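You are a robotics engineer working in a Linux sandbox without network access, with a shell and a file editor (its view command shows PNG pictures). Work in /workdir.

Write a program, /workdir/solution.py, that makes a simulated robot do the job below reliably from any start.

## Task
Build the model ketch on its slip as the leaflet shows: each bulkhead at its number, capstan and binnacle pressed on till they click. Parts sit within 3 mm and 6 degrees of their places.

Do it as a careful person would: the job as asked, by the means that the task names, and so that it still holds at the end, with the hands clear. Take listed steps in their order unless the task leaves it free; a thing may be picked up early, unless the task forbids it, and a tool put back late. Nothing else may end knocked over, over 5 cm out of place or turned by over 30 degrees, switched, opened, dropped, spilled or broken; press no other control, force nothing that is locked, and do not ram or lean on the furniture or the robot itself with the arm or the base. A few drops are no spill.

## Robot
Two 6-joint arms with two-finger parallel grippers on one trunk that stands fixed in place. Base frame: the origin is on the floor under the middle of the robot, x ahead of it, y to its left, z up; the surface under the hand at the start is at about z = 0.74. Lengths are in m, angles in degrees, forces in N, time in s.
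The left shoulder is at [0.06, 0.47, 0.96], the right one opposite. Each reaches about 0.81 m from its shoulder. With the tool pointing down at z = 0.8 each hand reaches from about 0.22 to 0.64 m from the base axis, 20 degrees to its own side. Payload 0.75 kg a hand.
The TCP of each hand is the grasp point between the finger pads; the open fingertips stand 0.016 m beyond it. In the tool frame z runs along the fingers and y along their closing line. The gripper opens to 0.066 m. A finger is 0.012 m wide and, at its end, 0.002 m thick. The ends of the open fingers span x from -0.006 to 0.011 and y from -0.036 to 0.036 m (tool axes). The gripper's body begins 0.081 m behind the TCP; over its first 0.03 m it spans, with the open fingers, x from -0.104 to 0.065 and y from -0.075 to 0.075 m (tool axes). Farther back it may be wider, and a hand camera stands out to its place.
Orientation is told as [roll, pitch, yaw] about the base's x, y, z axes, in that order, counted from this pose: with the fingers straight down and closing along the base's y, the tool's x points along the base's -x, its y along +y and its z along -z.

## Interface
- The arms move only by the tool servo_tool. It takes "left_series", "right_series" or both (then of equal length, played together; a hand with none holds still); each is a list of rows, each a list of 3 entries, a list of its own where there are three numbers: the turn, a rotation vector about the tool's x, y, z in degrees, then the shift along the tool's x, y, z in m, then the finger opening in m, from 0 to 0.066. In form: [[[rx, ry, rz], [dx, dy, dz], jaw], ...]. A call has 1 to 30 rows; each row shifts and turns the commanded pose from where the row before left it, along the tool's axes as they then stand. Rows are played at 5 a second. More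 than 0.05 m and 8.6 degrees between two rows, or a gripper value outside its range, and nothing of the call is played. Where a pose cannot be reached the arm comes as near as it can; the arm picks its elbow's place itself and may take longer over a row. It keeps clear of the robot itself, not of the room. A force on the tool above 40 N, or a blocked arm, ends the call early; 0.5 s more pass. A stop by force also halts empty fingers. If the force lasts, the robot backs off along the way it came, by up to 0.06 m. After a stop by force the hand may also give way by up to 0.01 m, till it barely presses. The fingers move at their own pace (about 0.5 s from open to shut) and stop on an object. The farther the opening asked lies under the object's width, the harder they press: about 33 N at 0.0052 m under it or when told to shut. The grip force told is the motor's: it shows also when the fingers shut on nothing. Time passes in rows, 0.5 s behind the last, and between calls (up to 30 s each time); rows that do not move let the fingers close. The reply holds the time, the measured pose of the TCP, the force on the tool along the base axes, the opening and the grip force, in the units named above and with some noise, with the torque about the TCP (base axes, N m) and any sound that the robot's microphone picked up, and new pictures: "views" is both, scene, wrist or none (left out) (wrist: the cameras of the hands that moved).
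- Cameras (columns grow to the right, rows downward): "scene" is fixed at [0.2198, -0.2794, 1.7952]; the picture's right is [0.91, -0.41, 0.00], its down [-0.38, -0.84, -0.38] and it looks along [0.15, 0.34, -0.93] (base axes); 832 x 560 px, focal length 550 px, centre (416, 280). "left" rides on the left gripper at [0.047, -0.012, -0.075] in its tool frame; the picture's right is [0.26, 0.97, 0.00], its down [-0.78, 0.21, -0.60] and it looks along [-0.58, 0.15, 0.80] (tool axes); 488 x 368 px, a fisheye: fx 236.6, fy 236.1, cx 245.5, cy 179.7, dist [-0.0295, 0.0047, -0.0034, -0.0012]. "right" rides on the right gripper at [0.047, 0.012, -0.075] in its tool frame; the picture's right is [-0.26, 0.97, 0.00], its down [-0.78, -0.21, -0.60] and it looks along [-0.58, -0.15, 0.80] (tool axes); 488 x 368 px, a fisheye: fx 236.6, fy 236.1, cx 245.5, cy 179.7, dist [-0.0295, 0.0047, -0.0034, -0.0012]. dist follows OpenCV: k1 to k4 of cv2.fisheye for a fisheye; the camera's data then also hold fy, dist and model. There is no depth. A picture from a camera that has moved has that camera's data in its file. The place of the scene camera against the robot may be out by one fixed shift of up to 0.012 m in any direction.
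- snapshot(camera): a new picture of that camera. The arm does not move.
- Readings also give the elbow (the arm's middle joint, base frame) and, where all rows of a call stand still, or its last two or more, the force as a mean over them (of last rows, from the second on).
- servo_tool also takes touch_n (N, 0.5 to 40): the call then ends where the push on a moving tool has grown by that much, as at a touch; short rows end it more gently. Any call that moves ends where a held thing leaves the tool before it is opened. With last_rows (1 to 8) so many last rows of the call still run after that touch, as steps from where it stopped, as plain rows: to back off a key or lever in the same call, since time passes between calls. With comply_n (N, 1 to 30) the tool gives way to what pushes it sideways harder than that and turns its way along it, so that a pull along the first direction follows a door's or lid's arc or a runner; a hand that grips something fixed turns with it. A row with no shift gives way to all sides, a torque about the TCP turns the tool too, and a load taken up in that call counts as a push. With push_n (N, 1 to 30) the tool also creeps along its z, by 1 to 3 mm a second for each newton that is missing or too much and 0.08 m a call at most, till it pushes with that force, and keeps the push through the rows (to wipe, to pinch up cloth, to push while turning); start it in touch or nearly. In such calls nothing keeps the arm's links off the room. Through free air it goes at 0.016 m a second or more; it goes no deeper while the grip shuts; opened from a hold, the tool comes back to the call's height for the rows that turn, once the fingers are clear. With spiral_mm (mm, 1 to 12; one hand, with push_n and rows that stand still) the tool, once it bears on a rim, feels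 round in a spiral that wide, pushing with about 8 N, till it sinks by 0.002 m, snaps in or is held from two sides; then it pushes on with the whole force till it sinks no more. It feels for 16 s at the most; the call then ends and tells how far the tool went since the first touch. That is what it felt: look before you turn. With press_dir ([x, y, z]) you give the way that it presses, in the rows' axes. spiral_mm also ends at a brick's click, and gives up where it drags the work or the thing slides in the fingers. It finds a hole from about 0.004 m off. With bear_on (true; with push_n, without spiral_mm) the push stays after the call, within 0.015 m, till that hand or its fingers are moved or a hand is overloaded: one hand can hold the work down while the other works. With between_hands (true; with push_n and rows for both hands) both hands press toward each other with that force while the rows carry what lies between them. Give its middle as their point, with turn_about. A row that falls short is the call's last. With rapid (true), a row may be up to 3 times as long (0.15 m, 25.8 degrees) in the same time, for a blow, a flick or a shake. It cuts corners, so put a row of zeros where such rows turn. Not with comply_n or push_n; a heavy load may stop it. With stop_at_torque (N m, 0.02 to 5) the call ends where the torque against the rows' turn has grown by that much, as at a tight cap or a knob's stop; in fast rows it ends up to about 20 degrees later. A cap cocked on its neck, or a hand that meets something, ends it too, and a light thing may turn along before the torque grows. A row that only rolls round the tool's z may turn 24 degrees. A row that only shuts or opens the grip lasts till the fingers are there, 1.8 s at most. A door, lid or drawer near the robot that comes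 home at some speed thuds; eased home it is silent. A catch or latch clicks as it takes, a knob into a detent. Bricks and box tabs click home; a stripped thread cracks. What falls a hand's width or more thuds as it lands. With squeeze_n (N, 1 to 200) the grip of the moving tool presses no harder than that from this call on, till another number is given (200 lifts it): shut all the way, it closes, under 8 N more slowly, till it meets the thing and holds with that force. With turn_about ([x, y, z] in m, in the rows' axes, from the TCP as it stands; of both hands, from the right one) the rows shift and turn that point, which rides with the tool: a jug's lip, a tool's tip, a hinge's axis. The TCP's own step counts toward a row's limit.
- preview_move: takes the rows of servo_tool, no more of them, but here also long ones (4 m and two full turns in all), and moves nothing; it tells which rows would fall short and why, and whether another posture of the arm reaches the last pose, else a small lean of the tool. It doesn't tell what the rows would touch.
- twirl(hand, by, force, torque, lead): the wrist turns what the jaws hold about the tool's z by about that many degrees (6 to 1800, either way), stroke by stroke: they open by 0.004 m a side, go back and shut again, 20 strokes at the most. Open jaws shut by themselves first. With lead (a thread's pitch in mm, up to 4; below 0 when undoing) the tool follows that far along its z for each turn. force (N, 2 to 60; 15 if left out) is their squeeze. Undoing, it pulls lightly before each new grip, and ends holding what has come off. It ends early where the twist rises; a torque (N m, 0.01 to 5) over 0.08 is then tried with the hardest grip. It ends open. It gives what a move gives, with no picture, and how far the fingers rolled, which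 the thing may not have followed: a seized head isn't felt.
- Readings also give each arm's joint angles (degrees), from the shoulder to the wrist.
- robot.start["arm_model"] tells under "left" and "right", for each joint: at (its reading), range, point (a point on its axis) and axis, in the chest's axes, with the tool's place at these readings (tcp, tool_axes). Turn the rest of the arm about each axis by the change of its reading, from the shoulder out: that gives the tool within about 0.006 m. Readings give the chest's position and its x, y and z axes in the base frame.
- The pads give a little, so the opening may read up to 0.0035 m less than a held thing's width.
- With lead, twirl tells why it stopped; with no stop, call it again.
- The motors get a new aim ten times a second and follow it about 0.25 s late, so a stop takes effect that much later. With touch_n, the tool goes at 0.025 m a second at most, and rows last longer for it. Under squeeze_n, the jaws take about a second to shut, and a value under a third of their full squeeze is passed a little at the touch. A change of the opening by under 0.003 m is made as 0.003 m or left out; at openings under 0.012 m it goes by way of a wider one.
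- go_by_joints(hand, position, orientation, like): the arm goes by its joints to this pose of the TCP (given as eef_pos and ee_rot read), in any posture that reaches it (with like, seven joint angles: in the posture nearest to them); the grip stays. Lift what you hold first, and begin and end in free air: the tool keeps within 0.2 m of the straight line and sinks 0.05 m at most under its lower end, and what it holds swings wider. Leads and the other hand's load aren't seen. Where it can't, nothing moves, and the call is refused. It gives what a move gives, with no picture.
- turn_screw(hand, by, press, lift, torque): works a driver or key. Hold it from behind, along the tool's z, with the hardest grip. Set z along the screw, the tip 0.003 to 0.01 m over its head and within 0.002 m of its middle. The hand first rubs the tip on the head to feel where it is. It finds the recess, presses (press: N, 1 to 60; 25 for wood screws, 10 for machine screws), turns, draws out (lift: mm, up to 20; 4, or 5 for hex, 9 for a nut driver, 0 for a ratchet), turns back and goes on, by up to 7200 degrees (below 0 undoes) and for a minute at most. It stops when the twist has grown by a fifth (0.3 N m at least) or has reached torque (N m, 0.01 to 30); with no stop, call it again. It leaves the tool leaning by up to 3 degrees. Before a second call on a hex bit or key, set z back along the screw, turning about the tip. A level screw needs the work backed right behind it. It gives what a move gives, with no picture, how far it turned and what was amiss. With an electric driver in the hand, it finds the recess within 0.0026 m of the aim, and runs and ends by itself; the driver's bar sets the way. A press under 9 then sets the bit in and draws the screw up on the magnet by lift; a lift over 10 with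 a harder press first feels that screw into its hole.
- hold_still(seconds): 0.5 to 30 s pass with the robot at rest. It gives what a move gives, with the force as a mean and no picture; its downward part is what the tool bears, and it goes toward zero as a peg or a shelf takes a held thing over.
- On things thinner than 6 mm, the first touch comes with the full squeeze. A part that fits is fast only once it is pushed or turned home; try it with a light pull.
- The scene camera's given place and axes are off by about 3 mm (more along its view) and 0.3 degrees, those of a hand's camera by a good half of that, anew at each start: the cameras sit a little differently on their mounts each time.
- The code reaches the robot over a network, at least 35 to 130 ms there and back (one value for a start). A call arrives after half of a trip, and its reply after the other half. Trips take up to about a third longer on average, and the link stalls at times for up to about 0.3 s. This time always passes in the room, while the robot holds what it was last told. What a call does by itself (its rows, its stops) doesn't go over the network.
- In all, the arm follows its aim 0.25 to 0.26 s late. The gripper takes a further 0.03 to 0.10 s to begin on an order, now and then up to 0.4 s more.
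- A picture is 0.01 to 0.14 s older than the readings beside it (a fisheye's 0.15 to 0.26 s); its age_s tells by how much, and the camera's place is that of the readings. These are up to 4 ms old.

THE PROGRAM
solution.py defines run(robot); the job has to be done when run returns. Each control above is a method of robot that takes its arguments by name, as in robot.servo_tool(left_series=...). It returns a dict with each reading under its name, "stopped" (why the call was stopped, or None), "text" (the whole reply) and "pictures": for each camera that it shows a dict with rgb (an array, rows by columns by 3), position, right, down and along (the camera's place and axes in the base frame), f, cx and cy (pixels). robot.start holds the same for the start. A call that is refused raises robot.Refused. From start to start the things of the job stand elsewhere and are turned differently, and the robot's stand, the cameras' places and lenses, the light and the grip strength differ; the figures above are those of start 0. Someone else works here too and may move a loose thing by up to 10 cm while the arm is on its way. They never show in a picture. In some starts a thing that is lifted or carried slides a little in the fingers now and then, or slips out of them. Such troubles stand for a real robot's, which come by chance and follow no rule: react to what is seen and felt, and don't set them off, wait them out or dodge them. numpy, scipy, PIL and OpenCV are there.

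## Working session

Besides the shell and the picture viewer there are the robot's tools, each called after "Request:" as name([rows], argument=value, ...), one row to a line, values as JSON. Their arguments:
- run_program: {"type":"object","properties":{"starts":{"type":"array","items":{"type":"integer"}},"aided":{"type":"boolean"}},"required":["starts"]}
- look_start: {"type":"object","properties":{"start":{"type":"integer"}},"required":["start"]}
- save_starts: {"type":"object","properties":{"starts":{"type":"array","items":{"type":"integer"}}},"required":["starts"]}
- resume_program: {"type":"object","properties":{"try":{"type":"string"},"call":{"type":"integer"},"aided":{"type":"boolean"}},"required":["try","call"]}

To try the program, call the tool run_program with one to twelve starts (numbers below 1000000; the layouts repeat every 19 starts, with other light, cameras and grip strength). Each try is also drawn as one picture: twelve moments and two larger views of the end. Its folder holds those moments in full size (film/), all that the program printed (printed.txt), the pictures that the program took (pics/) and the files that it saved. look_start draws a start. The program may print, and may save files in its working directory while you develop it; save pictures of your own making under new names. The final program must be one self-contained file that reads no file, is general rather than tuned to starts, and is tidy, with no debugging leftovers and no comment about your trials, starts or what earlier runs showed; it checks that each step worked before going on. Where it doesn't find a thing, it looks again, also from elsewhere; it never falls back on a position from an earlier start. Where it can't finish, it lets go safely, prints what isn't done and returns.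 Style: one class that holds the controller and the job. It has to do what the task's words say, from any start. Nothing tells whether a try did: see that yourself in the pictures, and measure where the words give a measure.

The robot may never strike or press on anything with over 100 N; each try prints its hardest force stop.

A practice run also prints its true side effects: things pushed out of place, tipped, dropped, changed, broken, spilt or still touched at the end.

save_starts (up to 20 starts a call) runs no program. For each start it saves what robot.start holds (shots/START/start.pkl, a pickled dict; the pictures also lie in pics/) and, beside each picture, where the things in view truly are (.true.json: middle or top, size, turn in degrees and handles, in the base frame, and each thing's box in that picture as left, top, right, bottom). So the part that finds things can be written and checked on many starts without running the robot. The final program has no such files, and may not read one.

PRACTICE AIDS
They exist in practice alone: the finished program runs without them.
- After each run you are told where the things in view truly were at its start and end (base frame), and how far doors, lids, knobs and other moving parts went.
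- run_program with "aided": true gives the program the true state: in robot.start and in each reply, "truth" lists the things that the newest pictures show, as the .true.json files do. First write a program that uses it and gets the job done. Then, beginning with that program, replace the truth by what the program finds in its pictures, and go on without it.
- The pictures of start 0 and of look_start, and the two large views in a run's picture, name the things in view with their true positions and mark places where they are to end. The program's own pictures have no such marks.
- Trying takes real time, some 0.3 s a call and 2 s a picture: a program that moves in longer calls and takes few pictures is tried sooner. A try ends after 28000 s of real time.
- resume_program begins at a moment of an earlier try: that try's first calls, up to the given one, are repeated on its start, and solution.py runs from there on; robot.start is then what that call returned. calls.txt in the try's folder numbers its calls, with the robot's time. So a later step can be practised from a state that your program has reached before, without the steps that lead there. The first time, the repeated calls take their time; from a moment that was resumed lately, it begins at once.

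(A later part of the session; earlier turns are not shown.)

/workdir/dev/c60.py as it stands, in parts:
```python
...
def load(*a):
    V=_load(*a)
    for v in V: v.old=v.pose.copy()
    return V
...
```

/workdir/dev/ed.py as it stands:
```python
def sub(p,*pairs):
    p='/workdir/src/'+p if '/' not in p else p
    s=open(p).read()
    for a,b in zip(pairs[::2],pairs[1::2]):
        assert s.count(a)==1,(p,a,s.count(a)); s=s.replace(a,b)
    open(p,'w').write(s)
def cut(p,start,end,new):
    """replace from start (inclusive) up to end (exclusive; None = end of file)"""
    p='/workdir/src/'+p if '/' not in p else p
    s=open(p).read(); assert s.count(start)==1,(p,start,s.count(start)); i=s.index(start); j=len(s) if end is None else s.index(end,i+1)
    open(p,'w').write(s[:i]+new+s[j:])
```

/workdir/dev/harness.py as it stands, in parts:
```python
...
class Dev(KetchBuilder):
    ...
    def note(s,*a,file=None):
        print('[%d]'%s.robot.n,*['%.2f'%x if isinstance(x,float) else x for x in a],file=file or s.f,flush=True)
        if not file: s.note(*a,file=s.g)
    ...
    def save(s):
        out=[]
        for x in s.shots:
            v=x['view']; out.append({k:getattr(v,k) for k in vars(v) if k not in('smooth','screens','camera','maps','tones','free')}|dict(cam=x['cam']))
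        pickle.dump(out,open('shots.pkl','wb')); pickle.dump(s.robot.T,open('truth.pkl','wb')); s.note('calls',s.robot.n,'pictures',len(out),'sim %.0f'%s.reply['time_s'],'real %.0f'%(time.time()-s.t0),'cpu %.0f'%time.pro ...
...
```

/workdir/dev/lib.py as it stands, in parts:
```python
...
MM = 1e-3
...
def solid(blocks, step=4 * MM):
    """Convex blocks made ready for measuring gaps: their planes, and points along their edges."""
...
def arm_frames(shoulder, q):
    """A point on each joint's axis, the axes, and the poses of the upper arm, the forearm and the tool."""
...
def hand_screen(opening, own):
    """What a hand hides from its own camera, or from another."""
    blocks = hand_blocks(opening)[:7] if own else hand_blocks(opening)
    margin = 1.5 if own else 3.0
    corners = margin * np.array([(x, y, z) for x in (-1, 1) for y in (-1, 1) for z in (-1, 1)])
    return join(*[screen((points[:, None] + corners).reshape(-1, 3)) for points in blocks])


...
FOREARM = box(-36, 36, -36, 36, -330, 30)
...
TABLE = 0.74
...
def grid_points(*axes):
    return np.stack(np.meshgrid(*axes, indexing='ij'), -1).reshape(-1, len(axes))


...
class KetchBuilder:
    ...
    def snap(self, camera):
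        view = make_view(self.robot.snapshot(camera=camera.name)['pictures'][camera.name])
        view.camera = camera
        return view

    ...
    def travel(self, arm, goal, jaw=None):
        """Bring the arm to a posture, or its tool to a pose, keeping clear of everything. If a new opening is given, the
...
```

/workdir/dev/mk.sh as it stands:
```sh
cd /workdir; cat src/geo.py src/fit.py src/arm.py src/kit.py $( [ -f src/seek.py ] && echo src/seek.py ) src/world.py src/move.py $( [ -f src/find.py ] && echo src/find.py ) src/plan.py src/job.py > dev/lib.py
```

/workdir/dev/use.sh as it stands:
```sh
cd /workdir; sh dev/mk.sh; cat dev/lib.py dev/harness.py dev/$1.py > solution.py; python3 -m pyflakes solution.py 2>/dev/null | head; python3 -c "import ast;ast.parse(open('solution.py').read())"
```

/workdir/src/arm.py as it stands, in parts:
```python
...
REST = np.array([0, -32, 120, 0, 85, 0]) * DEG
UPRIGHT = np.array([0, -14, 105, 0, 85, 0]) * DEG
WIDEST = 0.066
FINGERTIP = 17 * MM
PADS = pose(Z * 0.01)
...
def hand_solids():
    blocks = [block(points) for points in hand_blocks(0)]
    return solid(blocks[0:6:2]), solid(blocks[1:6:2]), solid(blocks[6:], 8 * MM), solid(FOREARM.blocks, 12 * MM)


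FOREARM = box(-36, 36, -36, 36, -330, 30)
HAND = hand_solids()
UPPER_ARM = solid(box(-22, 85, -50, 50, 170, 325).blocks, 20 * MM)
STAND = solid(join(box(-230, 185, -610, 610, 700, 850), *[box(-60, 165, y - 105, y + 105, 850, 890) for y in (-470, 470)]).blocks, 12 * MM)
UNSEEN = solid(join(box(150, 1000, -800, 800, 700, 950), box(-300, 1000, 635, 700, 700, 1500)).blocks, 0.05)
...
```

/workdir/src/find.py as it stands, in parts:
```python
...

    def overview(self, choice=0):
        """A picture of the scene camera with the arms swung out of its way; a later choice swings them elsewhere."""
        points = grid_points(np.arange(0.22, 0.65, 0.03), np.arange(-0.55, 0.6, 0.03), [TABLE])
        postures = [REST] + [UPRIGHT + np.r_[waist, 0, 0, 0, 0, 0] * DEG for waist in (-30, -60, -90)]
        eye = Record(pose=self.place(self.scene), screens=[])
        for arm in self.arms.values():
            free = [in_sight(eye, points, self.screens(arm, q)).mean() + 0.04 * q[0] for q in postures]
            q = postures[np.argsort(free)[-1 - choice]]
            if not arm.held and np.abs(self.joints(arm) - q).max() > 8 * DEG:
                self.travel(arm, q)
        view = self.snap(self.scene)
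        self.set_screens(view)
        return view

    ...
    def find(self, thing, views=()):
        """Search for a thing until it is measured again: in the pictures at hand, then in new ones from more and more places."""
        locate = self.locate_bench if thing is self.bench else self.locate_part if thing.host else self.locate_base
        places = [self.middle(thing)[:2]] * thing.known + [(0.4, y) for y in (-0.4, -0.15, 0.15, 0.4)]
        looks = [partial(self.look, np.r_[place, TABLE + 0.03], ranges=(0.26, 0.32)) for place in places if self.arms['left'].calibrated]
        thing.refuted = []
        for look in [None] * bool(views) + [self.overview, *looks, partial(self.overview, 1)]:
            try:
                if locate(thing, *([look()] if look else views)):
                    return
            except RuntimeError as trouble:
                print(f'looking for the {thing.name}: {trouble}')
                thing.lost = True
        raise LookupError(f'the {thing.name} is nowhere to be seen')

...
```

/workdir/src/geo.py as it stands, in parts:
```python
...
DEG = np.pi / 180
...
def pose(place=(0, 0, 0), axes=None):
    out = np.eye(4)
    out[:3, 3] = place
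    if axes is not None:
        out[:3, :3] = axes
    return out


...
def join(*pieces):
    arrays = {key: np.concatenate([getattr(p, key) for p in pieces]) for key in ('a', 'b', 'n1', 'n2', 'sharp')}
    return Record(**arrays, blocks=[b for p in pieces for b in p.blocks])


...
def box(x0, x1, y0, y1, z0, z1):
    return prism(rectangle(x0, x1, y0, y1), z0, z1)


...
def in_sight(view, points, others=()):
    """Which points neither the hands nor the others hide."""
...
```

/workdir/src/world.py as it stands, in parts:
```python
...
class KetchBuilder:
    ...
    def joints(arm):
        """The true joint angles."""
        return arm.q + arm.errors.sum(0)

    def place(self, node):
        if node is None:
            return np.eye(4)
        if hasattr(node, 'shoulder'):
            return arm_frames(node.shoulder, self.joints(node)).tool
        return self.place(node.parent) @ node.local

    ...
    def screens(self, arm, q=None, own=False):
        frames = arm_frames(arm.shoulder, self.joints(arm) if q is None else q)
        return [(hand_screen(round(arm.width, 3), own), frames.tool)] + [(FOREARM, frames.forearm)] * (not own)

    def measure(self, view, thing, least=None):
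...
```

```bash
cd /workdir && cat > dev/c91.py <<'E'
import pickle,numpy as np,glob
for s in [19,101,106,254,301,333,340,357,367,368]:
    try: d=pickle.load(open(f'/workdir/shots/{s}/start.pkl','rb'))
    except Exception as e: print(s,'none'); continue
    p=d['pictures']['scene']; print(s,s%19,np.round(p['position'],2),np.round(p['along'],2),round(p['f']),p['rgb'].shape)
P=[]
for f in glob.glob('/workdir/shots/*/start.pkl'):
    d=pickle.load(open(f,'rb')); P.append(np.r_[int(f.split('/')[-2]),d['pictures']['scene']['position']])
P=np.array(P); P=P[np.argsort(P[:,2])]
print(len(P)); print(np.round(P[:22],2)); print(np.round(P[-6:],2)); print(P[:,1:].min(0),P[:,1:].max(0))
E
python3 dev/c91.py; cat dev/c88.py; ls runs/039_start254/ runs/039_start254/pics | head -40
```

```text
19 0 [ 0.04 -0.88  1.74] [ 0.27  0.69 -0.67] 769 (560, 832, 3)
101 6 [ 0.09 -0.79  1.47] [ 0.3   0.69 -0.65] 662 (560, 832, 3)
106 11 [-0.12 -0.75  1.28] [ 0.51  0.72 -0.47] 719 (560, 832, 3)
254 none
301 16 [-0.27 -1.    2.06] [ 0.39  0.6  -0.7 ] 769 (560, 832, 3)
333 10 [-0.08 -0.65  1.9 ] [ 0.37  0.5  -0.78] 769 (560, 832, 3)
340 17 [ 0.03 -0.71  1.99] [ 0.23  0.49 -0.84] 769 (560, 832, 3)
357 15 [-0.02 -0.75  1.89] [ 0.31  0.54 -0.78] 754 (560, 832, 3)
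367 6 [-0.48 -1.06  2.04] [ 0.48  0.58 -0.66] 769 (560, 832, 3)
368 7 [-0.38 -0.94  2.16] [ 0.39  0.55 -0.74] 769 (560, 832, 3)
125
[[ 3.67e+02 -4.80e-01 -1.06e+00  2.04e+00]
 [ 3.01e+02 -2.70e-01 -1.00e+00  2.06e+00]
 [ 3.68e+02 -3.80e-01 -9.40e-01  2.16e+00]
 [ 1.90e+01  4.00e-02 -8.80e-01  1.74e+00]
 [ 1.01e+02  9.00e-02 -7.90e-01  1.47e+00]
 [ 3.57e+02 -2.00e-02 -7.50e-01  1.89e+00]
 [ 1.06e+02 -1.20e-01 -7.50e-01  1.28e+00]
 [ 3.40e+02  3.00e-02 -7.10e-01  1.99e+00]
 [ 3.33e+02 -8.00e-02 -6.50e-01  1.90e+00]
 [ 3.78e+02  1.20e-01 -3.10e-01  1.82e+00]
 [ 3.51e+02  1.10e-01 -3.00e-01  1.81e+00]
 [ 4.30e+01  3.00e-01 -3.00e-01  1.81e+00]
 [ 3.63e+02  2.10e-01 -2.90e-01  1.81e+00]
 [ 2.00e+00  2.00e-01 -2.90e-01  1.81e+00]
 [ 1.40e+01  2.40e-01 -2.80e-01  1.83e+00]
 [ 3.43e+02  1.60e-01 -2.80e-01  1.83e+00]
 [ 0.00e+00  2.20e-01 -2.80e-01  1.80e+00]
 [ 3.34e+02  1.10e-01 -2.80e-01  1.81e+00]
 [ 3.24e+02  1.00e-01 -2.70e-01  1.82e+00]
 [ 3.42e+02  2.40e-01 -2.70e-01  1.80e+00]
 [ 3.06e+02  1.90e-01 -2.40e-01  1.82e+00]
 [ 2.10e+01  1.50e-01 -2.40e-01  1.81e+00]]
[[ 2.020e+02  9.000e-02  3.300e-01  2.140e+00]
 [ 3.640e+02  2.000e-02  3.400e-01  2.160e+00]
 [ 3.280e+02  2.700e-01  3.400e-01  1.830e+00]
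 [ 1.005e+03 -2.000e-02  3.500e-01  2.150e+00]
 [ 3.540e+02  2.400e-01  3.500e-01  1.780e+00]
 [ 3.140e+02  2.500e-01  3.900e-01  1.800e+00]]
[-0.4819 -1.0563  1.2799] [0.302  0.3864 2.2232]
from tools import *
import tools,types
V=load(39,254); KIT=tools.KIT
for v in V:
    print(v.n,hasattr(v,'hands'),len(v.screens))
v=V[0]; balance(v); t=v.truth['slip']; T=flat_pose(*t['centre'][:2],TABLE,t['yaw']*DEG)
k=KIT['slip']
for c in k['coats']:
    px=project(v,apply(T,c.points[c.normals[:,2]>.5])); print(c.colour,np.median(sample(v.tones,px),0),sample(colour_map(v,c.colour),px).mean().round(2))
print(coat_scores([v],k['coats'],T[None]))
f=seek_shape(v,k['shape'],T,play_of((0.012, 0.012, 2 * MM), Z * 2.5 * DEG),[],2); print(f.share,f.merit,difference(f.pose,T),coat_scores([v],k['coats'],f.pose[None]))
runs/039_start254/:
calls.txt
film
film.png
log.txt
pics
printed.txt
shots.pkl
solution.py
steps.txt
truth.pkl

runs/039_start254/pics:
000_left.json
000_left.png
000_right.json
000_right.png
000_scene.json
000_scene.png
006_scene.json
006_scene.png
007_scene.json
007_scene.png
011_scene.json
011_scene.png
```

```bash
cd /workdir && cat src/job.py
```

```text
    # ------------------------------------------------------------ taking and releasing

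    def take(self, arm, thing, turned, k, skew=np.eye(4)):
        """Grip a thing that stands still. One that is gripped askew is only good for putting down in a better place."""
        thing.local = thing.local @ thing.turns[turned]
        grip, width = thing.grasps.poses[0, k], thing.grasps.widths[k]
        thing.picks += 1
        thing.grasps.costs[k] += 0.3
        goal, obstacles = self.place(thing) @ grip @ skew, self.obstacles()
        wide = clearance(hand_bodies(shifted(goal, Z * 0.05), WIDEST), obstacles, 0.01) >= 0.01
        self.travel(arm, shifted(goal, Z * 0.05), WIDEST if wide else self.opening(goal, width, obstacles)[0])
        self.confirm(arm, thing)
        goal, askew = self.place(thing) @ grip @ skew, skew[1, 1] < 0.98
        arm.jaw, _ = self.opening(goal, width, self.obstacles())
        self.glide(arm, shifted(goal, Z * 0.04), shifted(goal, Z * 0.016), pace=0.008)
        if not self.lower(arm, arm, goal, 0, 7 * MM, 4 * MM, 0.7) and self.height(arm, goal) > 2.5 * MM:
            thing.lost = self.root(thing).lost = True
            raise RuntimeError(f'the fingers landed on something by the {thing.name}')
        self.ease(arm)
        self.grip(arm, thing, grip, width, 0.012 * askew)
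        thing.snags = SNAGS * askew

    def grip(self, arm, thing, grip, width, doubt=0):
        thing.touched, thing.grip = True, grip
        self.set_jaw(arm, 0.0)
        if not -4.5 * MM - doubt < arm.width - width < 2.5 * MM + doubt:
            thing.lost = self.root(thing).lost = not self.holder(thing)
            raise RuntimeError(f'the fingers missed the {thing.name}')

    def confirm(self, arm, thing):
        """Look whether a thing is still where it was."""
        root, view = self.root(thing), self.snap(arm.camera)
        board_gone = root.host is not None and self.observe(view, self.board)['board'] is False
        for shift, angle in ((1.5 * MM, 0.7 * DEG), (8 * MM, 5 * DEG)):
            self.loosen(root, (shift, shift, 0), (0, 0, angle))
            self.loosen(thing, 0.15 * shift, 0.15 * angle)
            if self.shows(view, thing) is not False:
                return
        (thing if root is thing or self.shows(view, root) else root).lost = True
        self.board.lost |= board_gone
        raise RuntimeError(f'the {thing.name} is not where it was')

    def pinch(self, arm, part):
        """Hang a part on the hand that grips it. The fingers square it up and centre it; along them it lies as it may."""
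        slide = inverse(self.place(arm) @ PADS) @ self.place(part) @ part.grip @ PADS
        slide = pose(slide[:3, 3] * (1, 0, 1), turn(Y * difference(slide, np.eye(4))[4]))
        self.put(part, arm, PADS @ slide @ inverse(part.grip @ PADS), *IN_HAND)
        arm.held = part

    def lift(self, arm, part):
        self.pinch(arm, part)
        here, part.pressed, part.clicked = self.place(arm), 0, False
        self.glide(arm, *[shifted(here, Z * height) for height in (0.004, 0.01, 0.018, 0.028, 0.07)], pace=0.014)

    def let_go(self, arm, parent):
        self.ease(arm)
        part, arm.held = arm.held, None
        self.hang(part, parent, 2 * MM, 3 * DEG)
        self.withdraw(arm)

    def withdraw(self, arm, rises=(0.5, 0, 1)):
        """Open the fingers and draw them back the freest way."""
        here, obstacles = self.place(arm), self.obstacles() + self.bodies(self.other(arm))
        if arm.jaw == 0:
            self.set_jaw(arm, self.opening(here, arm.width + 2 * MM, obstacles)[0])
        ways = [unit(Z * share - here[:3, 2] * (1 - share)) for share in rises]
        way = max(ways, key=lambda way: sum(clearance(hand_bodies(shifted(here, way * s), arm.width), obstacles, 0.012)
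                                            for s in (0.008, 0.016, 0.03, 0.05)))
        self.glide(arm, *[shifted(here, way * s) for s in (0.006, 0.016, 0.05)], pace=0.014)

    def put_down(self, arm, part, goal):
        self.travel(arm, shifted(self.tool_for(arm, part, goal), Z * 0.04))
        self.glide(arm, shifted(self.tool_for(arm, part, goal), Z * 0.012))
        self.lower(arm, part, goal, -8 * MM, 6 * MM)
        self.let_go(arm, None)
        part.lost = True

    def hand_over(self, giver, part, hold, turned, k):
        """Hold a part out and take it with the other hand."""
        taker, grip, width = self.other(giver), part.grasps.poses[turned, k], part.grasps.widths[k]
        part.grasps.costs[k] += 0.3
        self.travel(giver, self.tool_for(giver, part, hold))
        self.travel(taker, self.place(part) @ grip @ pose(-Z * 0.11), WIDEST)
        self.see_held(giver, part, [self.snap(giver.camera), self.snap(taker.camera)])
        if np.linalg.norm(difference(self.place(part), hold) * (1, 1, 1, 0.1, 0.1, 0.1)) > 0.025:
            raise RuntimeError(f'the {part.name} has shifted in the hand')
        self.glide(taker, self.place(part) @ grip @ pose(-Z * 0.06))
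        self.measure(self.snap(taker.camera), part)
        taker.jaw = min(width + 0.014, WIDEST)
        self.reach_in(taker, self.place(part) @ grip, 6)
        self.grip(taker, part, grip, width)
        self.pinch(taker, part)
        self.loosen(part, MM, 2 * DEG, PADS[:3, 3])
        giver.held = None
        self.withdraw(giver, (0,))

    def drag(self, base, goal):
        """Take a base near its middle and slide it over the bench."""
        plan = self.plan_drag(base, goal)
        if plan is None:
            raise LookupError(f'no way to slide the {base.name}')
        self.take(plan[0], base, *plan[1:])
        self.slide(plan[0], base, goal)

    def tow(self, arm, grip, path):
        """Take the slip by an end and slide it over the bench."""
        self.travel(arm, self.place(self.slip) @ grip @ pose(-Z * 0.06), WIDEST)
        self.confirm(arm, self.slip)
        arm.jaw = 0.022
        self.reach_in(arm, self.place(self.slip) @ grip, 4)
        self.grip(arm, self.slip, grip, 6 * MM)
        self.slide(arm, self.slip, *path)

    def slide(self, arm, base, *path):
        grip = inverse(self.place(base)) @ self.place(arm)
        try:
            self.glide(arm, *[T @ grip for T in path], pace=0.008)
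        finally:
            moved = self.place(arm) @ inverse(grip)
            self.put(base, None, flat_pose(*moved[:2, 3], TABLE, yaw_of(moved)), (6 * MM, 6 * MM, 0.4 * MM),
                     (0.1 * DEG, 0.1 * DEG, 4 * DEG), self.place(arm)[:3, 3])
        self.withdraw(arm)
        self.set_jaw(arm, WIDEST)
        self.confirm(arm, base)

    # ------------------------------------------------------------ fitting a part

    def watch(self, arm, part, tool):
        """Have the other hand's camera look at a held part and at its seat, from another side than the last time."""
        point = self.seat(part)[:3, 3] + Z * (part.entry + 0.015)
        helper, things = self.other(arm), [self.things[part.host], part]
        avoid = hand_bodies(shifted(tool, Z * part.entry / 2), WIDEST)
        for sights, ranges in ((part.sights, (0.13, 0.18, 0.25)), ((), (0.13, 0.18, 0.25, 0.32, 0.4))):
            q = self.viewpoint(helper, point, things, sights, ranges, avoid, tool[:3, 1])
            if q is not None:
                self.travel(helper, q, WIDEST)
                part.sights = [self.sight(helper.camera, point)]
                return

    def see_hull(self, *cameras):
        """Take pictures and measure the hull in them; the slip may have been pushed."""
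        views, hull = [self.snap(camera) for camera in cameras], [self.slip] + [self.deck] * (self.deck.parent is self.slip)
        for shift, angle in ((MM, 0.5 * DEG), (8 * MM, 4 * DEG)):
            self.loosen(self.slip, (shift, shift, 0), (0, 0, angle))
            if any([any(self.observe(view, *hull).values()) for view in views]):
                return views
        self.slip.lost = True
        raise RuntimeError('the slip is not where it was')

    def see_held(self, arm, part, views):
        """Measure a held part, which may have slid or swung in the fingers."""
        self.loosen(part, (1.2 * MM, 0.2 * MM, 1.2 * MM), (0.3 * DEG, 2 * DEG, 0.3 * DEG), PADS[:3, 3])
        fits, others = [self.measure(view, part) for view in views], self.shapes(part)
        tracked = any(fit.good for fit in fits) and all(fit.share > 0.7 * part.least or fit.count < 20 for fit in fits)
        tool = self.place(arm)
        kept = fit_shape(views, part.shape, self.place(part), play_of(MM, DEG), others, (3, 2), spacing=2.5)
        slid = any_slide(views, part, tool, part.local, others)
        if tracked and slid.merit < kept.merit + 0.12:
            return
        shows = slid.share > 0.9 * part.least
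        self.put(part, arm, inverse(tool) @ slid.pose if shows else part.local, *IN_HAND)
        if not shows or not any([self.measure(view, part).good for view in views]):
            raise RuntimeError(f'the {part.name} does not show in the hand')

    def fit(self, arm, part, turned):
        """Put a held part into its seat and release it."""
        tool = self.tool_for(arm, part, self.seat(part) @ turned)
        self.travel(arm, shifted(tool, Z * (part.entry + 0.036)))
        self.watch(arm, part, tool)
        for attempt in range(5):
            self.see_held(arm, part, self.see_hull(self.other(arm).camera, arm.camera))
            goal = shifted(self.seat(part) @ turned, aim_off(part.tries))
            error = difference(self.place(part), goal)
            if np.linalg.norm(error[:2]) < (0.9 + 0.4 * attempt) * MM and np.linalg.norm(error[3:]) < 1.5 * DEG and error[2] < part.entry + 7 * MM:
                if self.feel_in(arm, part, goal):
                    break
                part.tries += 1
                self.glide(arm, shifted(self.place(arm), Z * (part.entry + 0.012 - self.height(part, goal))))
            elif self.plan_fit(arm, part, turned[None]) is None:
                return
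            elif attempt < 4:
                self.close_in(arm, part, goal, part.entry + 3.5 * MM)
        else:
            raise RuntimeError(f'the {part.name} did not go in')
        self.lower(arm, part, goal, 6 * MM, 10 * MM, 8 * MM, 0)
        self.push_home(arm, part)

    def feel_in(self, arm, part, goal):
        """Lower a part until its seat has caught it; where it lands on a rim, rub it round lightly."""
        self.lower(arm, part, goal, part.entry + 1.5 * MM, 5.5 * MM)
        for _ in range(5):
            if np.linalg.norm(difference(self.place(part), goal)[:2]) > 0.6 * MM and self.height(part, goal) > part.entry:
                self.step_down(arm, part, goal, 0.2 * MM)
        self.lower(arm, part, goal, part.caught + 0.012, 5.5 * MM, 5 * MM)
        for radius in (2.5 * MM, 4 * MM, None):
            sunk = self.lower(arm, part, goal, part.caught, 5.5 * MM, 2.5 * MM)
            over = np.linalg.norm(difference(self.place(part), goal)[:2]) < 3.3 * MM
            if sunk or not (over and radius):
                return sunk and over
            self.play(arm, [shifted(arm.aim, (x, y, 0)) for x, y in circle(0, 0, radius, 8)] + [arm.aim])

    def bear_down(self, arm, part, force):
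        """Push straight down on a part, harder and harder up to about that force or until it clicks; then stop pushing.
        Tells whether the hand was borne all along."""
        aim, tool = arm.aim, self.place(arm)
        for _ in range(force // 3):
            if part.clicked or self.reply[arm.name + '_wrist_force'][2] > 34 or self.height(arm, tool) < -6 * MM:
                break
            self.press(arm, tool, 3)
        sunk = self.height(arm, tool)
        self.play(arm, [shifted(aim, Z * sunk)], rest=0, stride=8 * MM)
        return sunk > -6 * MM

    def push_home(self, arm, part):
        """Push a held part lightly into its seat and release it."""
        with suppress(RuntimeError):
            self.lower(arm, part, self.seat(part), -6 * MM, 6 * MM, 4 * MM, 0)
            self.bear_down(arm, part, 3)
        self.let_go(arm, self.things[part.host])
        self.check_seat(part, self.other(arm).camera, arm.camera)

    def press_on(self, part):
        """Press a part that stands in its seat with the tips of the shut fingers, which cannot slide along it as a grip does."""
        arm, tip = self.plan_press(part)
        self.travel(arm, shifted(self.place(part) @ tip, Z * 0.05), WIDEST)
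        self.confirm(arm, part)
        arm.jaw, goal = 0.0, self.place(part) @ tip
        self.glide(arm, shifted(goal, Z * 0.04), shifted(goal, Z * 0.016), pace=0.008)
        self.lower(arm, arm, goal, 3 * MM, 7 * MM, 4 * MM, 0.7)
        if not self.lower(arm, arm, goal, -0.008 - part.caught, 7 * MM, 4 * MM, 0):
            part.pressed += int(self.bear_down(arm, part, 45 if part.clicks else 12))
        self.ease(arm)
        self.withdraw(arm)
        self.set_jaw(arm, WIDEST)
        self.check_seat(part, arm.camera)

    def check_seat(self, part, *cameras):
        """Measure a released part; it may have sunk home or stayed as it was."""
        host, released, views = self.things[part.host], part.local, self.see_hull(*cameras)
        rise = max(released[2, 3] - part.seat[2, 3], 0) / 2
        home = shifted(part.seat @ self.nearest_turn(part), Z * rise)
        for local, shift, angle in ((home, (0.6 * MM, 0.6 * MM, rise + 1.5 * MM), DEG), (released, 5 * MM, 8 * DEG)):
            self.put(part, host, local, shift, angle)
            if any([self.measure(view, part).good for view in views]):
                return
        part.lost = True

    def nearest_turn(self, part):
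        axes = (inverse(self.seat(part)) @ self.place(part))[:3, :3]
        return max(part.turns, key=lambda turned: np.sum(turned[:3, :3] * axes))

    def misfit(self, part):
        """The step from a part's seat to the part."""
        return difference(self.place(part), self.seat(part) @ self.nearest_turn(part)) * (1, 1, 1, 1, 1, len(part.turns) <= 2)

    def caught(self, part):
        step = self.misfit(part)
        return np.linalg.norm(step[:2]) < 2.5 * MM and step[2] < part.caught and np.linalg.norm(step[3:]) < 6 * DEG

    def seated(self, part):
        if part.lost or self.holder(part):
            return False
        step = self.misfit(part)
        home = part.clicked or not part.clicks or part.pressed > 1
        return home and np.linalg.norm(step[:3] * (1, 1, 0.85)) < 2.2 * MM and np.linalg.norm(step[3:]) < 4 * DEG

    def holder(self, part):
        return next((arm for arm in self.arms.values() if arm.held is part), None)

    # ------------------------------------------------------------ the job

    def make_room(self, part):
        """Draw the rack or the slip within reach for a part and for those that follow it; tells whether one was moved."""
        ahead = self.parts[next(k for k, other in enumerate(self.parts) if other is part):]
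        base, stand = self.rack, None
        if part.parent is base and not np.isfinite(self.best_turns(self.pick_options(part))).any():
            stand = self.plan_stand(base, [self.pick_needs(other) for other in ahead if other.parent is base])
        if stand is None and self.deck.parent is not self.slip:
            group = [other for other in ahead if (other.store == 'rack') == (part.store == 'rack') and not other.lost]
            base, stand = self.slip, self.plan_stand(self.slip, [self.seat_needs(other) for other in group])
        if stand is not None:
            self.drag(base, stand)
        return stand is not None

    def seize(self, part):
        """Pick a part up, if possible in a way that lets it be fitted; or first pick up what is in the way."""
        if len(part.turns) > 2 and abs(self.place(part)[2, 2]) < 0.95:
            axes = self.place(part)
            part.local = part.local @ flat_pose(0, 0, 0, np.arctan2(axes[2, 1], axes[2, 0]))
        plan, cost = self.plan_carry(part)
        for _ in range(3):
            if self.caught(part) or (cost < 3 and part.name not in ('bulkhead 1', 'deck')) or not self.make_room(part):
                break
            plan, cost = self.plan_carry(part)
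        if cost > 6 and not self.caught(part):
            pick, pick_cost = self.plan_pick(part)
            plan = pick if pick_cost + 3 < cost else plan
            if min(cost, pick_cost) > 6:
                part, plan = self.plan_clearing(part) or (part, plan)
        if plan is None:
            part.lost = True
            raise LookupError(f'no way to take the {part.name}')
        self.take(plan[0], part, *plan[1:])
        self.lift(plan[0], part)

    def set_aside(self, arm):
        """Put down what a hand holds."""
        part = arm.held
        goal, _ = self.plan_relay(arm, part, inverse(part.local), arm.width, self.onward_costs(part))
        if goal is None:
            raise LookupError(f'no place to put down the {part.name}')
        self.put_down(arm, part, goal)

    def advance(self, part):
        """Do the next thing that brings a part to its seat."""
        lost, arm = [thing for thing in (self.slip, self.rack, self.board, part) if thing.lost], self.holder(part)
        busy = [hand for hand in self.arms.values() if hand.held and hand is not arm]
        if lost:
            self.find(lost[0])
        elif busy:
            self.set_aside(busy[0])
        elif self.caught(part) and arm:
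            self.push_home(arm, part)
        elif self.caught(part) and part.pressed <= part.clicks:
            self.press_on(part)
        elif arm is None:
            self.seize(part)
        elif part.snags >= SNAGS:
            self.set_aside(arm)
        elif (turned := self.plan_fit(arm, part, part.turns)) is not None:
            self.fit(arm, part, turned)
        elif detour := self.plan_detour(arm, part, inverse(part.local), arm.width):
            detour[0](*detour[1:])
        else:
            self.set_aside(arm)

    def recover(self):
        """After a step that failed: note what was dropped, and bring empty hands clear."""
        for arm in self.arms.values():
            if arm.held and arm.width < 2 * MM:
                self.put(arm.held, None, pose((*self.middle(arm.held)[:2], TABLE)), 0.05, 30 * DEG)
                arm.held.lost, arm.held = True, None
            arm.synced = False
            self.ease(arm)
            if not arm.held and clearance(self.bodies(arm), self.obstacles() + self.bodies(self.other(arm)), 0.015) < 0.015:
                self.withdraw(arm)

    def persist(self, thing, done, step, patience=30):
        """Repeat a step with a thing until it is done, whatever goes wrong on the way; tells whether it is."""
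        failed = False
        while patience > 0 and not done(thing):
            patience -= 1
            try:
                if failed:
                    self.recover()
                step(thing)
                failed = False
            except self.troubles as trouble:
                print(f'{thing.name}: {trouble}')
                patience -= 12 if isinstance(trouble, LookupError) else 1
                thing.snags, failed = thing.snags + 1, True
        return done(thing)

    def mount(self, part):
        self.task = part
        return self.persist(part, self.seated, self.advance)

    def review(self, parts):
        """Look whether mounted parts are still in their seats."""
        view = None
        for part in (part for part in parts if not self.riders(part)):
            self.loosen(part, 0.7 * MM, 0.7 * DEG)
            with suppress(*self.troubles):
                if not (view and self.shows(view, part)):
                    view = None
                    view = self.look(self.middle(part), [part], ranges=(0.2, 0.26))
                    if not self.shows(view, part):
                        view = None
                        self.verify(part)

    def assemble(self, parts):
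        """Mount parts in their order, until a review finds them all in their seats; tells whether they are."""
        for _ in range(3):
            if not all(self.mount(part) for part in parts):
                return False
            self.review(parts)
            if all(map(self.seated, parts)):
                return True
        return False

    def at_home(self, base):
        return not base.lost and astray(self.place(base), base.home) < 0.03

    def bring_home(self, base):
        """Do the next thing that brings a base back to where it stood; a slip with its deck on can only be towed."""
        if base.lost:
            self.find(base)
        elif self.deck.parent is not base:
            step = difference(base.home, self.place(base))
            goals = (nudged(self.place(base), step * share) for share in (1, 0.9, 0.8, 0.6, 0.4))
            self.drag(base, next((goal for goal in goals if self.plan_drag(base, goal)), base.home))
        elif plan := self.plan_tow(base.home):
            self.tow(*plan)
        else:
            raise LookupError('no way to tow it back')

    def build(self):
        """Do the job, put the bases back and clear the hands; tells what is not done."""
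        arms, bases = self.arms.values(), [self.rack, self.slip]
        if not self.persist(self.bench, lambda _: all(arm.calibrated for arm in arms), lambda _: self.survey(), 14):
            return ['nothing is built']
        if self.assemble(self.parts[:7]):
            self.persist(self.rack, self.at_home, self.bring_home, 13)
            self.assemble(self.parts[7:])
        for arm in arms:
            if arm.held:
                self.persist(arm.held, lambda part: not self.holder(part), lambda part: self.set_aside(self.holder(part)), 4)
        for base in bases + [self.rack]:
            self.persist(base, self.at_home, self.bring_home, 13)
        for arm in arms:
            self.persist(self.bench, lambda _: self.resting(arm), lambda _: self.rest(arm), 4)
        return ([f'the {part.name} is not in its place' for part in self.parts if not self.seated(part)]
                + [f'the {part.name} was not heard to click' for part in self.parts if part.clicks and not part.clicked]
                + [f'the {base.name} is not back where it stood' for base in bases if not self.at_home(base)])
```

```bash
cd /workdir && cat runs/039_start254/log.txt | cut -c1-220 | head -40; cat runs/039_start254/pics/006_scene.json | head -c 600; python3 - <<'E'
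import cv2,numpy as np
ims=[cv2.imread(f'/workdir/runs/039_start254/pics/{n}_scene.png') for n in ('006','011')]
cv2.imwrite('/workdir/v/a.png',np.vstack(ims))
E
```

```text
[5] found bench (0.599 0.078 0.740 y0 t0)  2s
[9] Traceback (most recent call last):
  File "solution.py", line 2593, in run
    d.survey(); ok=[]
    ~~~~~~~~^^
  File "solution.py", line 2526, in survey
    super().survey(); s.note('SURVEY sim %.0f'%s.reply['time_s'],[a.errors[0]/DEG for a in s.arms.values()]); s.checkpoint('survey')
    ~~~~~~~~~~~~~~^^
  File "solution.py", line 1695, in survey
    self.find(base, views)
    ~~~~~~~~~^^^^^^^^^^^^^
  File "solution.py", line 2513, in find
    t=time.process_time(); super().find(thing,*a); s.note('found',thing.name,brief(s.place(thing)),s.true_err(thing),'%.0fs'%(time.process_time()-t))
                           ~~~~~~~~~~~~^^^^^^^^^^
  File "solution.py", line 1521, in find
    raise LookupError(f'the {thing.name} is nowhere to be seen')
LookupError: the slip is nowhere to be seen

[9] calls 9 pictures 3 sim 20 real 24 cpu 6 rss 373
{"position": [-0.2516, -1.2061, 1.9597], "right": [0.9046, -0.4263, 0.0], "down": [-0.2683, -0.5695, -0.777], "along": [0.3312, 0.7029, -0.6295], "f": 769.3, "cx": 416.0, "cy": 280.0, "age_s": 0.043}
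```

View /workdir/v/a.png

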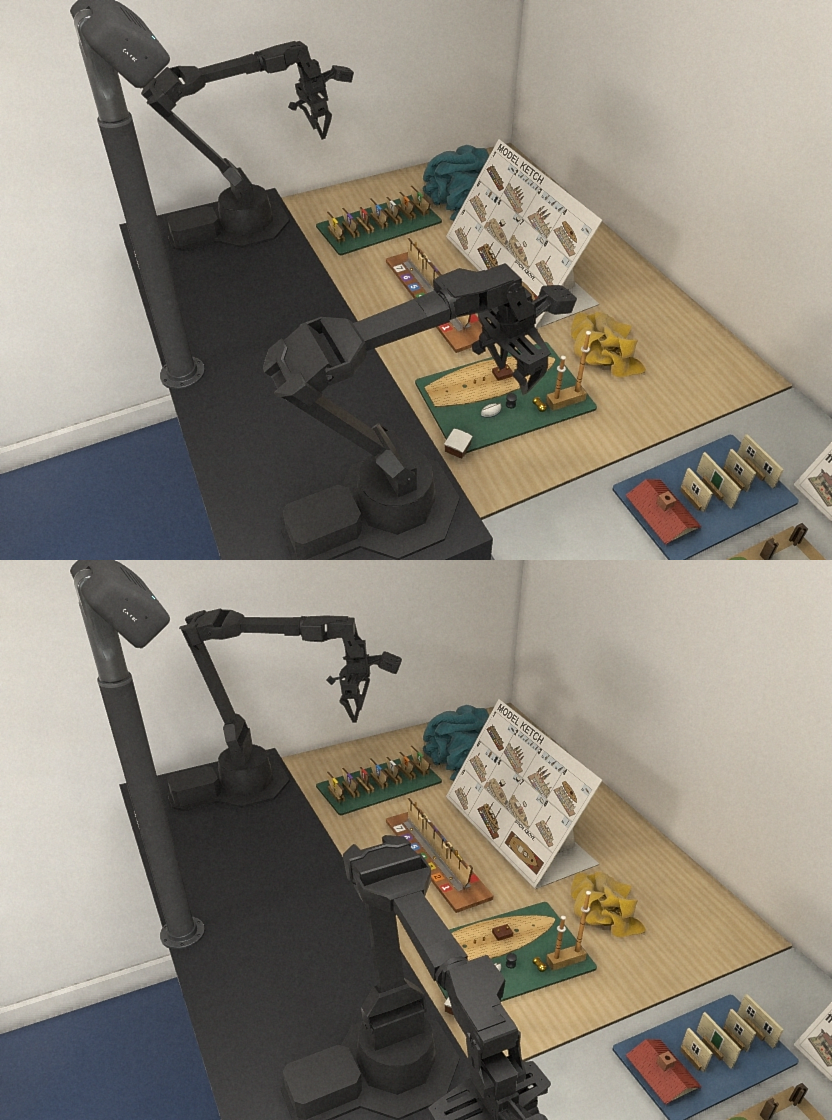

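```bash
cd /workdir && grep -n "def in_sight" -A12 src/*.py | cut -c1-200; grep -n "^def box" -A6 src/geo.py; grep -n "^def screen" -A8 src/geo.py; cat > dev/c92.py <<'E'
from tools import *
cams=[(0.04,-0.88,1.74),(0.09,-0.79,1.47),(-0.12,-0.75,1.28),(-0.25,-1.2,1.96),(-0.27,-1,2.06),(-0.08,-0.65,1.9),(0.03,-0.71,1.99),(-0.48,-1.06,2.04),(-0.38,-0.94,2.16),(0.22,-0.28,1.8),(0.1,-0.3,1.8),(0.2,0,1.8)]
pts=grid_points(np.arange(0.22,0.65,0.02),np.arange(-0.55,0.6,0.02),[TABLE])
UP=join(box(-25,85,-50,50,170,335),box(-20,20,-40,40,-60,170))
sh=np.array([0.06,-0.47,0.96])
for q in [(0,-32,120),(-30,-14,105),(-60,-14,105),(-90,-14,105),(-90,10,80),(-110,10,80),(-90,25,60),(-110,25,60),(-115,25,60),(-110,15,70),(60,-14,105),(90,-14,105),(90,-32,120),(90,10,80),(60,-40,125),(30,-45,130),(0,-45,130),(-30,-45,130)]:
    qq=np.array([*q,0,85,0])*DEG; f=arm_frames(sh,qq)
    sc=[(hand_screen(0.066,False),f.tool),(FOREARM,f.forearm),(UP,f.upper)]
    print(q,f.tool[:3,3].round(2),' '.join('%3.0f'%(100*(1-in_sight(Record(pose=pose(c),screens=[]),pts,sc).mean())) for c in cams))
E
cd dev && python3 c92.py
```

```text
src/geo.py:301:def in_sight(view, points, others=()):
src/geo.py-302-    """Which points neither the hands nor the others hide."""
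src/geo.py-303-    free = np.ones(len(points), bool)
src/geo.py-304-    for other, place in list(others) + view.screens:
src/geo.py-305-        back = inverse(place)
src/geo.py-306-        free[free] = ~hidden(other, apply(back, view.pose[:3, 3]), apply(back, points[free]))
src/geo.py-307-    return free
src/geo.py-308-
src/geo.py-309-
src/geo.py-310-def edge_points(view, shape, T, others=(), spacing=4.0, apart=2.2):
src/geo.py-311-    """Points on the edges of a shape that the camera sees past the others, which are given as (shape, pose)."""
src/geo.py-312-    eye = apply(inverse(T), view.pose[:3, 3])
src/geo.py-313-    sight = unit(eye - (shape.a + shape.b) / 2)
140:def box(x0, x1, y0, y1, z0, z1):
141-    return prism(rectangle(x0, x1, y0, y1), z0, z1)
142-
143-
144-def circle(x, y, radius, count=16):
145-    angle = np.arange(count) * 2 * np.pi / count
146-    return np.c_[x + radius * np.cos(angle), y + radius * np.sin(angle)]
175:def screen(points):
176-    """A convex block that only hides things."""
177-    none = np.zeros((0, 3))
178-    return piece(none, none, none, none, False, [block(points)])
179-
180-
181-def hidden(shape, eye, points, slack=0.7 * MM):
182-    """Which points the shape hides from the eye, all in the shape's frame."""
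183-    rays = points - eye
(0, -32, 120) [ 0.28 -0.47  1.06]  30  67  40  30  22  17  13  24  18   3   4   0
(-30, -14, 105) [ 0.32 -0.62  1.06]  33  71  45  36  28  15  12  29  25   0   0   0
(-60, -14, 105) [ 0.21 -0.73  1.06]  17  53  48  42  26   8   2  37  24   0   0   0
(-90, -14, 105) [ 0.06 -0.77  1.06]   0   0  47  30  21   5   0  34  20   0   0   0
(-90, 10, 80) [ 0.06 -0.9   1.05]   0   0  51  21  13   3   0  23  12   0   0   0
(-110, 10, 80) [-0.09 -0.87  1.05]   0   0  77   8   6   1   0  18   8   0   0   0
(-90, 25, 60) [ 0.06 -0.98  1.04]   0   0  49  13   7   1   0  14   7   0   0   0
(-110, 25, 60) [-0.12 -0.95  1.04]   0   0  81   3   2   0   0  10   3   0   0   0
(-115, 25, 60) [-0.16 -0.94  1.04]   0   0  88   2   1   0   0   9   2   0   0   0
(-110, 15, 70) [-0.1  -0.91  1.06]   0   0  77   6   4   0   0  16   7   0   0   0
(60, -14, 105) [ 0.21 -0.21  1.06]  24  21  51  29  24  20  12  28  24   5  12   7
(90, -14, 105) [ 0.06 -0.17  1.06]   0   0  48  29  25   9   0  44  28   0   0   0
(90, -32, 120) [ 0.06 -0.25  1.06]   0   0  54  28  22   6   0  40  25   0   0   0
(90, 10, 80) [ 0.06 -0.04  1.05]   0   0  46  23  23   8   0  42  28   0   0   0
(60, -40, 125) [ 0.15 -0.31  1.06]  13  20  84  20  15  11   5  26  17   0   4   1
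(30, -45, 130) [ 0.2  -0.39  1.04]  18  46  50  23  15  12   8  19  14   3   7   1
(0, -45, 130) [ 0.22 -0.47  1.04]  20  60  17  27  18  13   9  23  17   2   4   0
(-30, -45, 130) [ 0.2  -0.55  1.04]  17  46  18  27  20  11   7  29  19   0   0   0
```

```bash
cd /workdir && cat > dev/m13.py <<'E'
def run(robot):
    d=Dev(robot)
    try:
        arm=d.arms['right']
        for k,q in enumerate([(-60,-20,100,0,30,0),(-105,-20,100,0,30,0),(-105,-20,100,0,75,0)]):
            d.travel(arm,np.array(q)*DEG); v=d.snap(arm.camera); cv2.imwrite(f'look{k}.png',v.rgb[:,:,::-1])
    except Exception: d.note(traceback.format_exc())
    d.save(); print('\n'*3000)
E
sh dev/use.sh m13
```

```text
(no output)
```

Request:
run_program(starts=[367,254], aided=true)

```text
start 367: the program ran to its end; ended at 14 s after 7 calls; force stops 0; side effects: none; picture: runs/044_start367/film.png
truly, at the start (base frame, m): keel building slip middle [0.499, 0.03, 0.791], turned -87.0 degrees; bulkhead middle [0.442, 0.375, 0.773], turned 0.0 degrees; bulkhead middle [0.574, 0.375, 0.773], turned 0.0 degrees; bulkhead middle [0.354, 0.375, 0.773], turned 0.0 degrees; bulkhead middle [0.618, 0.375, 0.773], turned 0.0 degrees; bulkhead middle [0.486, 0.375, 0.773], turned 0.0 degrees; bulkhead middle [0.398, 0.375, 0.773], turned 0.0 degrees; bulkhead middle [0.53, 0.375, 0.773], turned 0.0 degrees; ship deck middle [0.45, -0.248, 0.76], turned -1.0 degrees; ship cabin middle [0.277, -0.394, 0.759], turned -50.0 degrees; dinghy middle [0.382, -0.41, 0.755], turned -72.0 degrees; short mast middle [0.536, -0.365, 0.816], turned -91.0 degrees; tall mast middle [0.586, -0.366, 0.841], turned -91.0 degrees; capstan middle [0.433, -0.38, 0.761], turned -91.0 degrees; binnacle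 middle [0.605, -0.414, 0.753], turned -61.0 degrees; ship fittings board middle [0.452, -0.296, 0.755], turned -91.0 degrees
truly, at the end (base frame, m): keel building slip middle [0.499, 0.03, 0.791], turned -87.0 degrees; bulkhead middle [0.442, 0.375, 0.773], turned 0.0 degrees; bulkhead middle [0.574, 0.375, 0.773], turned 0.0 degrees; bulkhead middle [0.354, 0.375, 0.773], turned 0.0 degrees; bulkhead middle [0.618, 0.375, 0.773], turned 0.0 degrees; bulkhead middle [0.486, 0.375, 0.773], turned 0.0 degrees; bulkhead middle [0.398, 0.375, 0.773], turned 0.0 degrees; bulkhead middle [0.53, 0.375, 0.773], turned 0.0 degrees; ship deck middle [0.45, -0.248, 0.76], turned -1.0 degrees; ship cabin middle [0.277, -0.394, 0.759], turned -50.0 degrees; dinghy middle [0.382, -0.41, 0.755], turned -72.0 degrees; short mast middle [0.536, -0.365, 0.816], turned -91.0 degrees; tall mast middle [0.586, -0.366, 0.841], turned -91.0 degrees; capstan middle [0.433, -0.38, 0.761], turned -91.0 degrees; binnacle middle [0.605, -0.414, 0.753], turned -61.0 degrees; bulkhead board middle [0.486, 0.375, 0.75], turned -90.0 degrees

start 254: the program ran to its end; ended at 15 s after 8 calls; force stops 0; side effects: none; picture: runs/044_start254/film.png
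truly, at the start (base frame, m): keel building slip middle [0.418, 0.085, 0.791], turned -89.0 degrees; bulkhead middle [0.375, 0.441, 0.773], turned 4.0 degrees; bulkhead middle [0.507, 0.45, 0.773], turned 4.0 degrees; bulkhead middle [0.287, 0.434, 0.773], turned 4.0 degrees; bulkhead middle [0.551, 0.453, 0.773], turned 4.0 degrees; bulkhead middle [0.419, 0.444, 0.773], turned 4.0 degrees; bulkhead middle [0.331, 0.437, 0.773], turned 4.0 degrees; bulkhead middle [0.463, 0.447, 0.773], turned 4.0 degrees; ship deck middle [0.408, -0.215, 0.76], turned -3.0 degrees; ship cabin middle [0.248, -0.35, 0.761], turned 36.0 degrees; dinghy middle [0.354, -0.297, 0.756], turned -179.0 degrees; short mast middle [0.488, -0.336, 0.816], turned -93.0 degrees; tall mast middle [0.538, -0.339, 0.841], turned -93.0 degrees; capstan middle [0.402, -0.297, 0.761], turned -93.0 degrees; binnacle middle [0.453, -0.331, 0.757], turned -89.0 degrees; ship fittings board middle [0.407, -0.263, 0.755], turned -93.0 degrees
truly, at the end (base frame, m): keel building slip middle [0.418, 0.085, 0.791], turned -89.0 degrees; bulkhead middle [0.375, 0.441, 0.773], turned 4.0 degrees; bulkhead middle [0.507, 0.45, 0.773], turned 4.0 degrees; bulkhead middle [0.287, 0.434, 0.773], turned 4.0 degrees; bulkhead middle [0.551, 0.453, 0.773], turned 4.0 degrees; bulkhead middle [0.419, 0.444, 0.773], turned 4.0 degrees; bulkhead middle [0.331, 0.437, 0.773], turned 4.0 degrees; bulkhead middle [0.463, 0.447, 0.773], turned 4.0 degrees; ship deck middle [0.408, -0.215, 0.76], turned -3.0 degrees; ship cabin middle [0.248, -0.35, 0.761], turned 36.0 degrees; dinghy middle [0.354, -0.297, 0.756], turned -179.0 degrees; short mast middle [0.488, -0.336, 0.816], turned -93.0 degrees; tall mast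 middle [0.538, -0.339, 0.841], turned -93.0 degrees; capstan middle [0.402, -0.297, 0.761], turned -93.0 degrees; binnacle middle [0.453, -0.331, 0.757], turned -89.0 degrees; bulkhead board middle [0.419, 0.444, 0.75], turned -86.0 degrees
```

```bash
cd /workdir && python3 - <<'E'
import cv2,numpy as np
rows=[np.hstack([cv2.imread(f'/workdir/runs/044_start{s}/look{k}.png') for k in range(3)]) for s in (367,254)]
cv2.imwrite('/workdir/v/a.png',np.vstack(rows))
E
```

```text
(no output)
```

View /workdir/v/a.png

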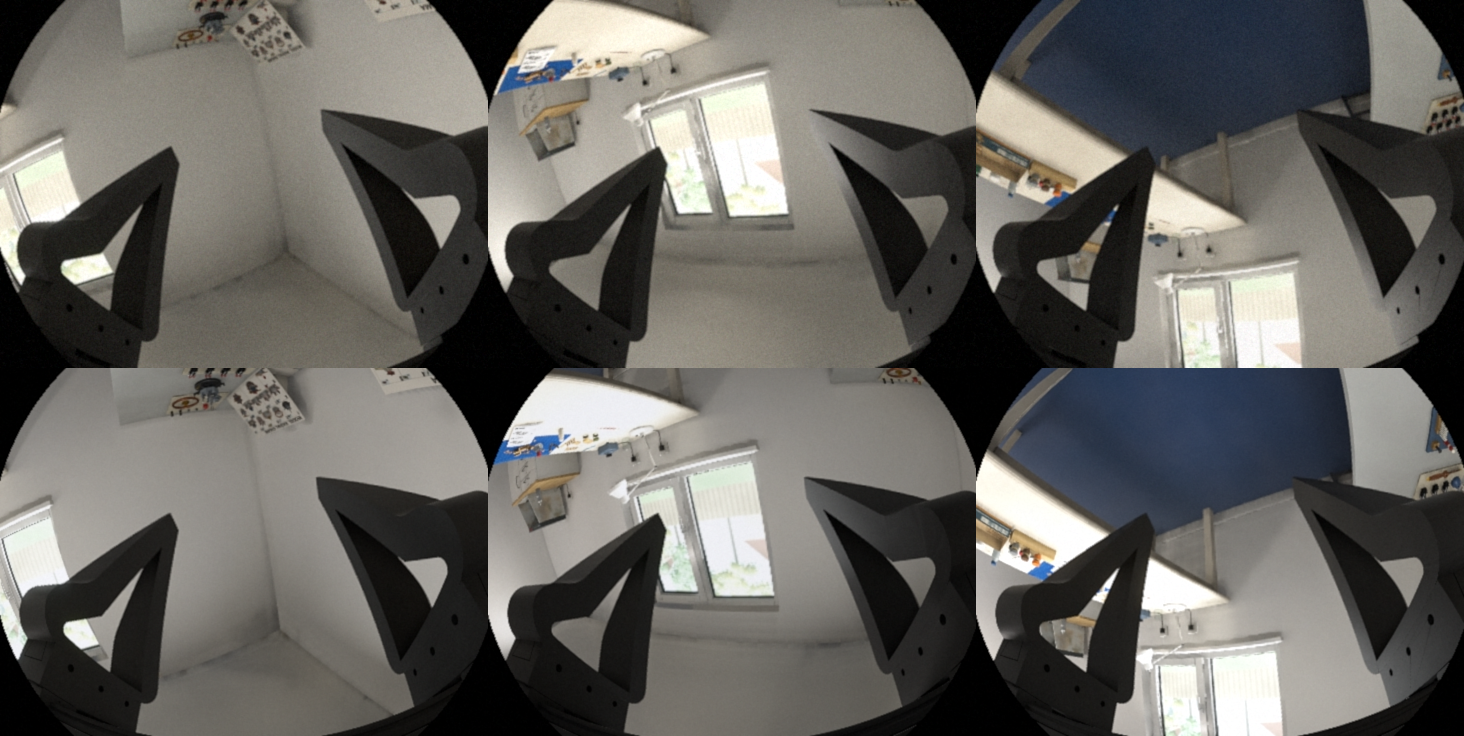

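```bash
cd /workdir/dev && cat ed.py | head -20; cat > p1.py <<'E'
from ed import *
sub('arm.py',"""UPRIGHT = np.array([0, -14, 105, 0, 85, 0]) * DEG
""","""UPRIGHT = np.array([0, -14, 105, 0, 85, 0]) * DEG
ASIDE = np.array([-110, 20, 64, 0, 85, 0]) * DEG
""","""HAND = hand_solids()
UPPER_ARM = solid(box(-22, 85, -50, 50, 170, 325).blocks, 20 * MM)
""","""ELBOW = box(-22, 85, -50, 50, 170, 325)
HAND = hand_solids()
UPPER_ARM = solid(ELBOW.blocks, 20 * MM)
""")
sub('world.py',"""        return [(hand_screen(round(arm.width, 3), own), frames.tool)] + [(FOREARM, frames.forearm)] * (not own)
""","""        links = [] if own else [(FOREARM, frames.forearm), (ELBOW, frames.upper)]
        return [(hand_screen(round(arm.width, 3), own), frames.tool)] + links
""")
cut('find.py',"    def overview(self","        view = self.snap(self.scene)",'''    def overview(self, second=False):
        """A picture of the scene camera with the arms swung out of its way; a second one shows what they hid in the first."""
        points = grid_points(np.arange(0.22, 0.65, 0.03), np.arange(-0.55, 0.6, 0.03), [TABLE])
        eye = Record(pose=self.place(self.scene), screens=[])
        for arm in self.arms.values():
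            postures = [REST] + [UPRIGHT + np.r_[waist, 0, 0, 0, 0, 0] * DEG for waist in (-30, -60, -90)]
            postures = np.array(postures + [ASIDE] * (arm.name == 'right'))
            free = np.array([in_sight(eye, points, self.screens(arm, q)) for q in postures])
            best = np.argmax(free.mean(1) + 0.04 * postures[:, 0])
            q = postures[np.argmax((free & ~free[best]).sum(1) + postures[:, 0]) if second else best]
            if not arm.held and np.abs(self.joints(arm) - q).max() > 8 * DEG:
                self.travel(arm, q)
''')
sub('find.py',"partial(self.overview, 1)","partial(self.overview, True)")
E
PYTHONPATH=. python3 p1.py; cd ..; grep -n "overview(" src/*.py dev/harness.py dev/m1*.py | cut -c1-150; sh dev/use.sh m11
```

```text
def sub(p,*pairs):
    p='/workdir/src/'+p if '/' not in p else p
    s=open(p).read()
    for a,b in zip(pairs[::2],pairs[1::2]):
        assert s.count(a)==1,(p,a,s.count(a)); s=s.replace(a,b)
    open(p,'w').write(s)
def cut(p,start,end,new):
    """replace from start (inclusive) up to end (exclusive; None = end of file)"""
    p='/workdir/src/'+p if '/' not in p else p
    s=open(p).read(); assert s.count(start)==1,(p,start,s.count(start)); i=s.index(start); j=len(s) if end is None else s.index(end,i+1)
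    open(p,'w').write(s[:i]+new+s[j:])
src/find.py:4:    def overview(self, second=False):
src/find.py:224:        bases, views = [self.slip, self.board, self.rack], [self.overview()]
dev/m11.py:5:        d.overview()
```

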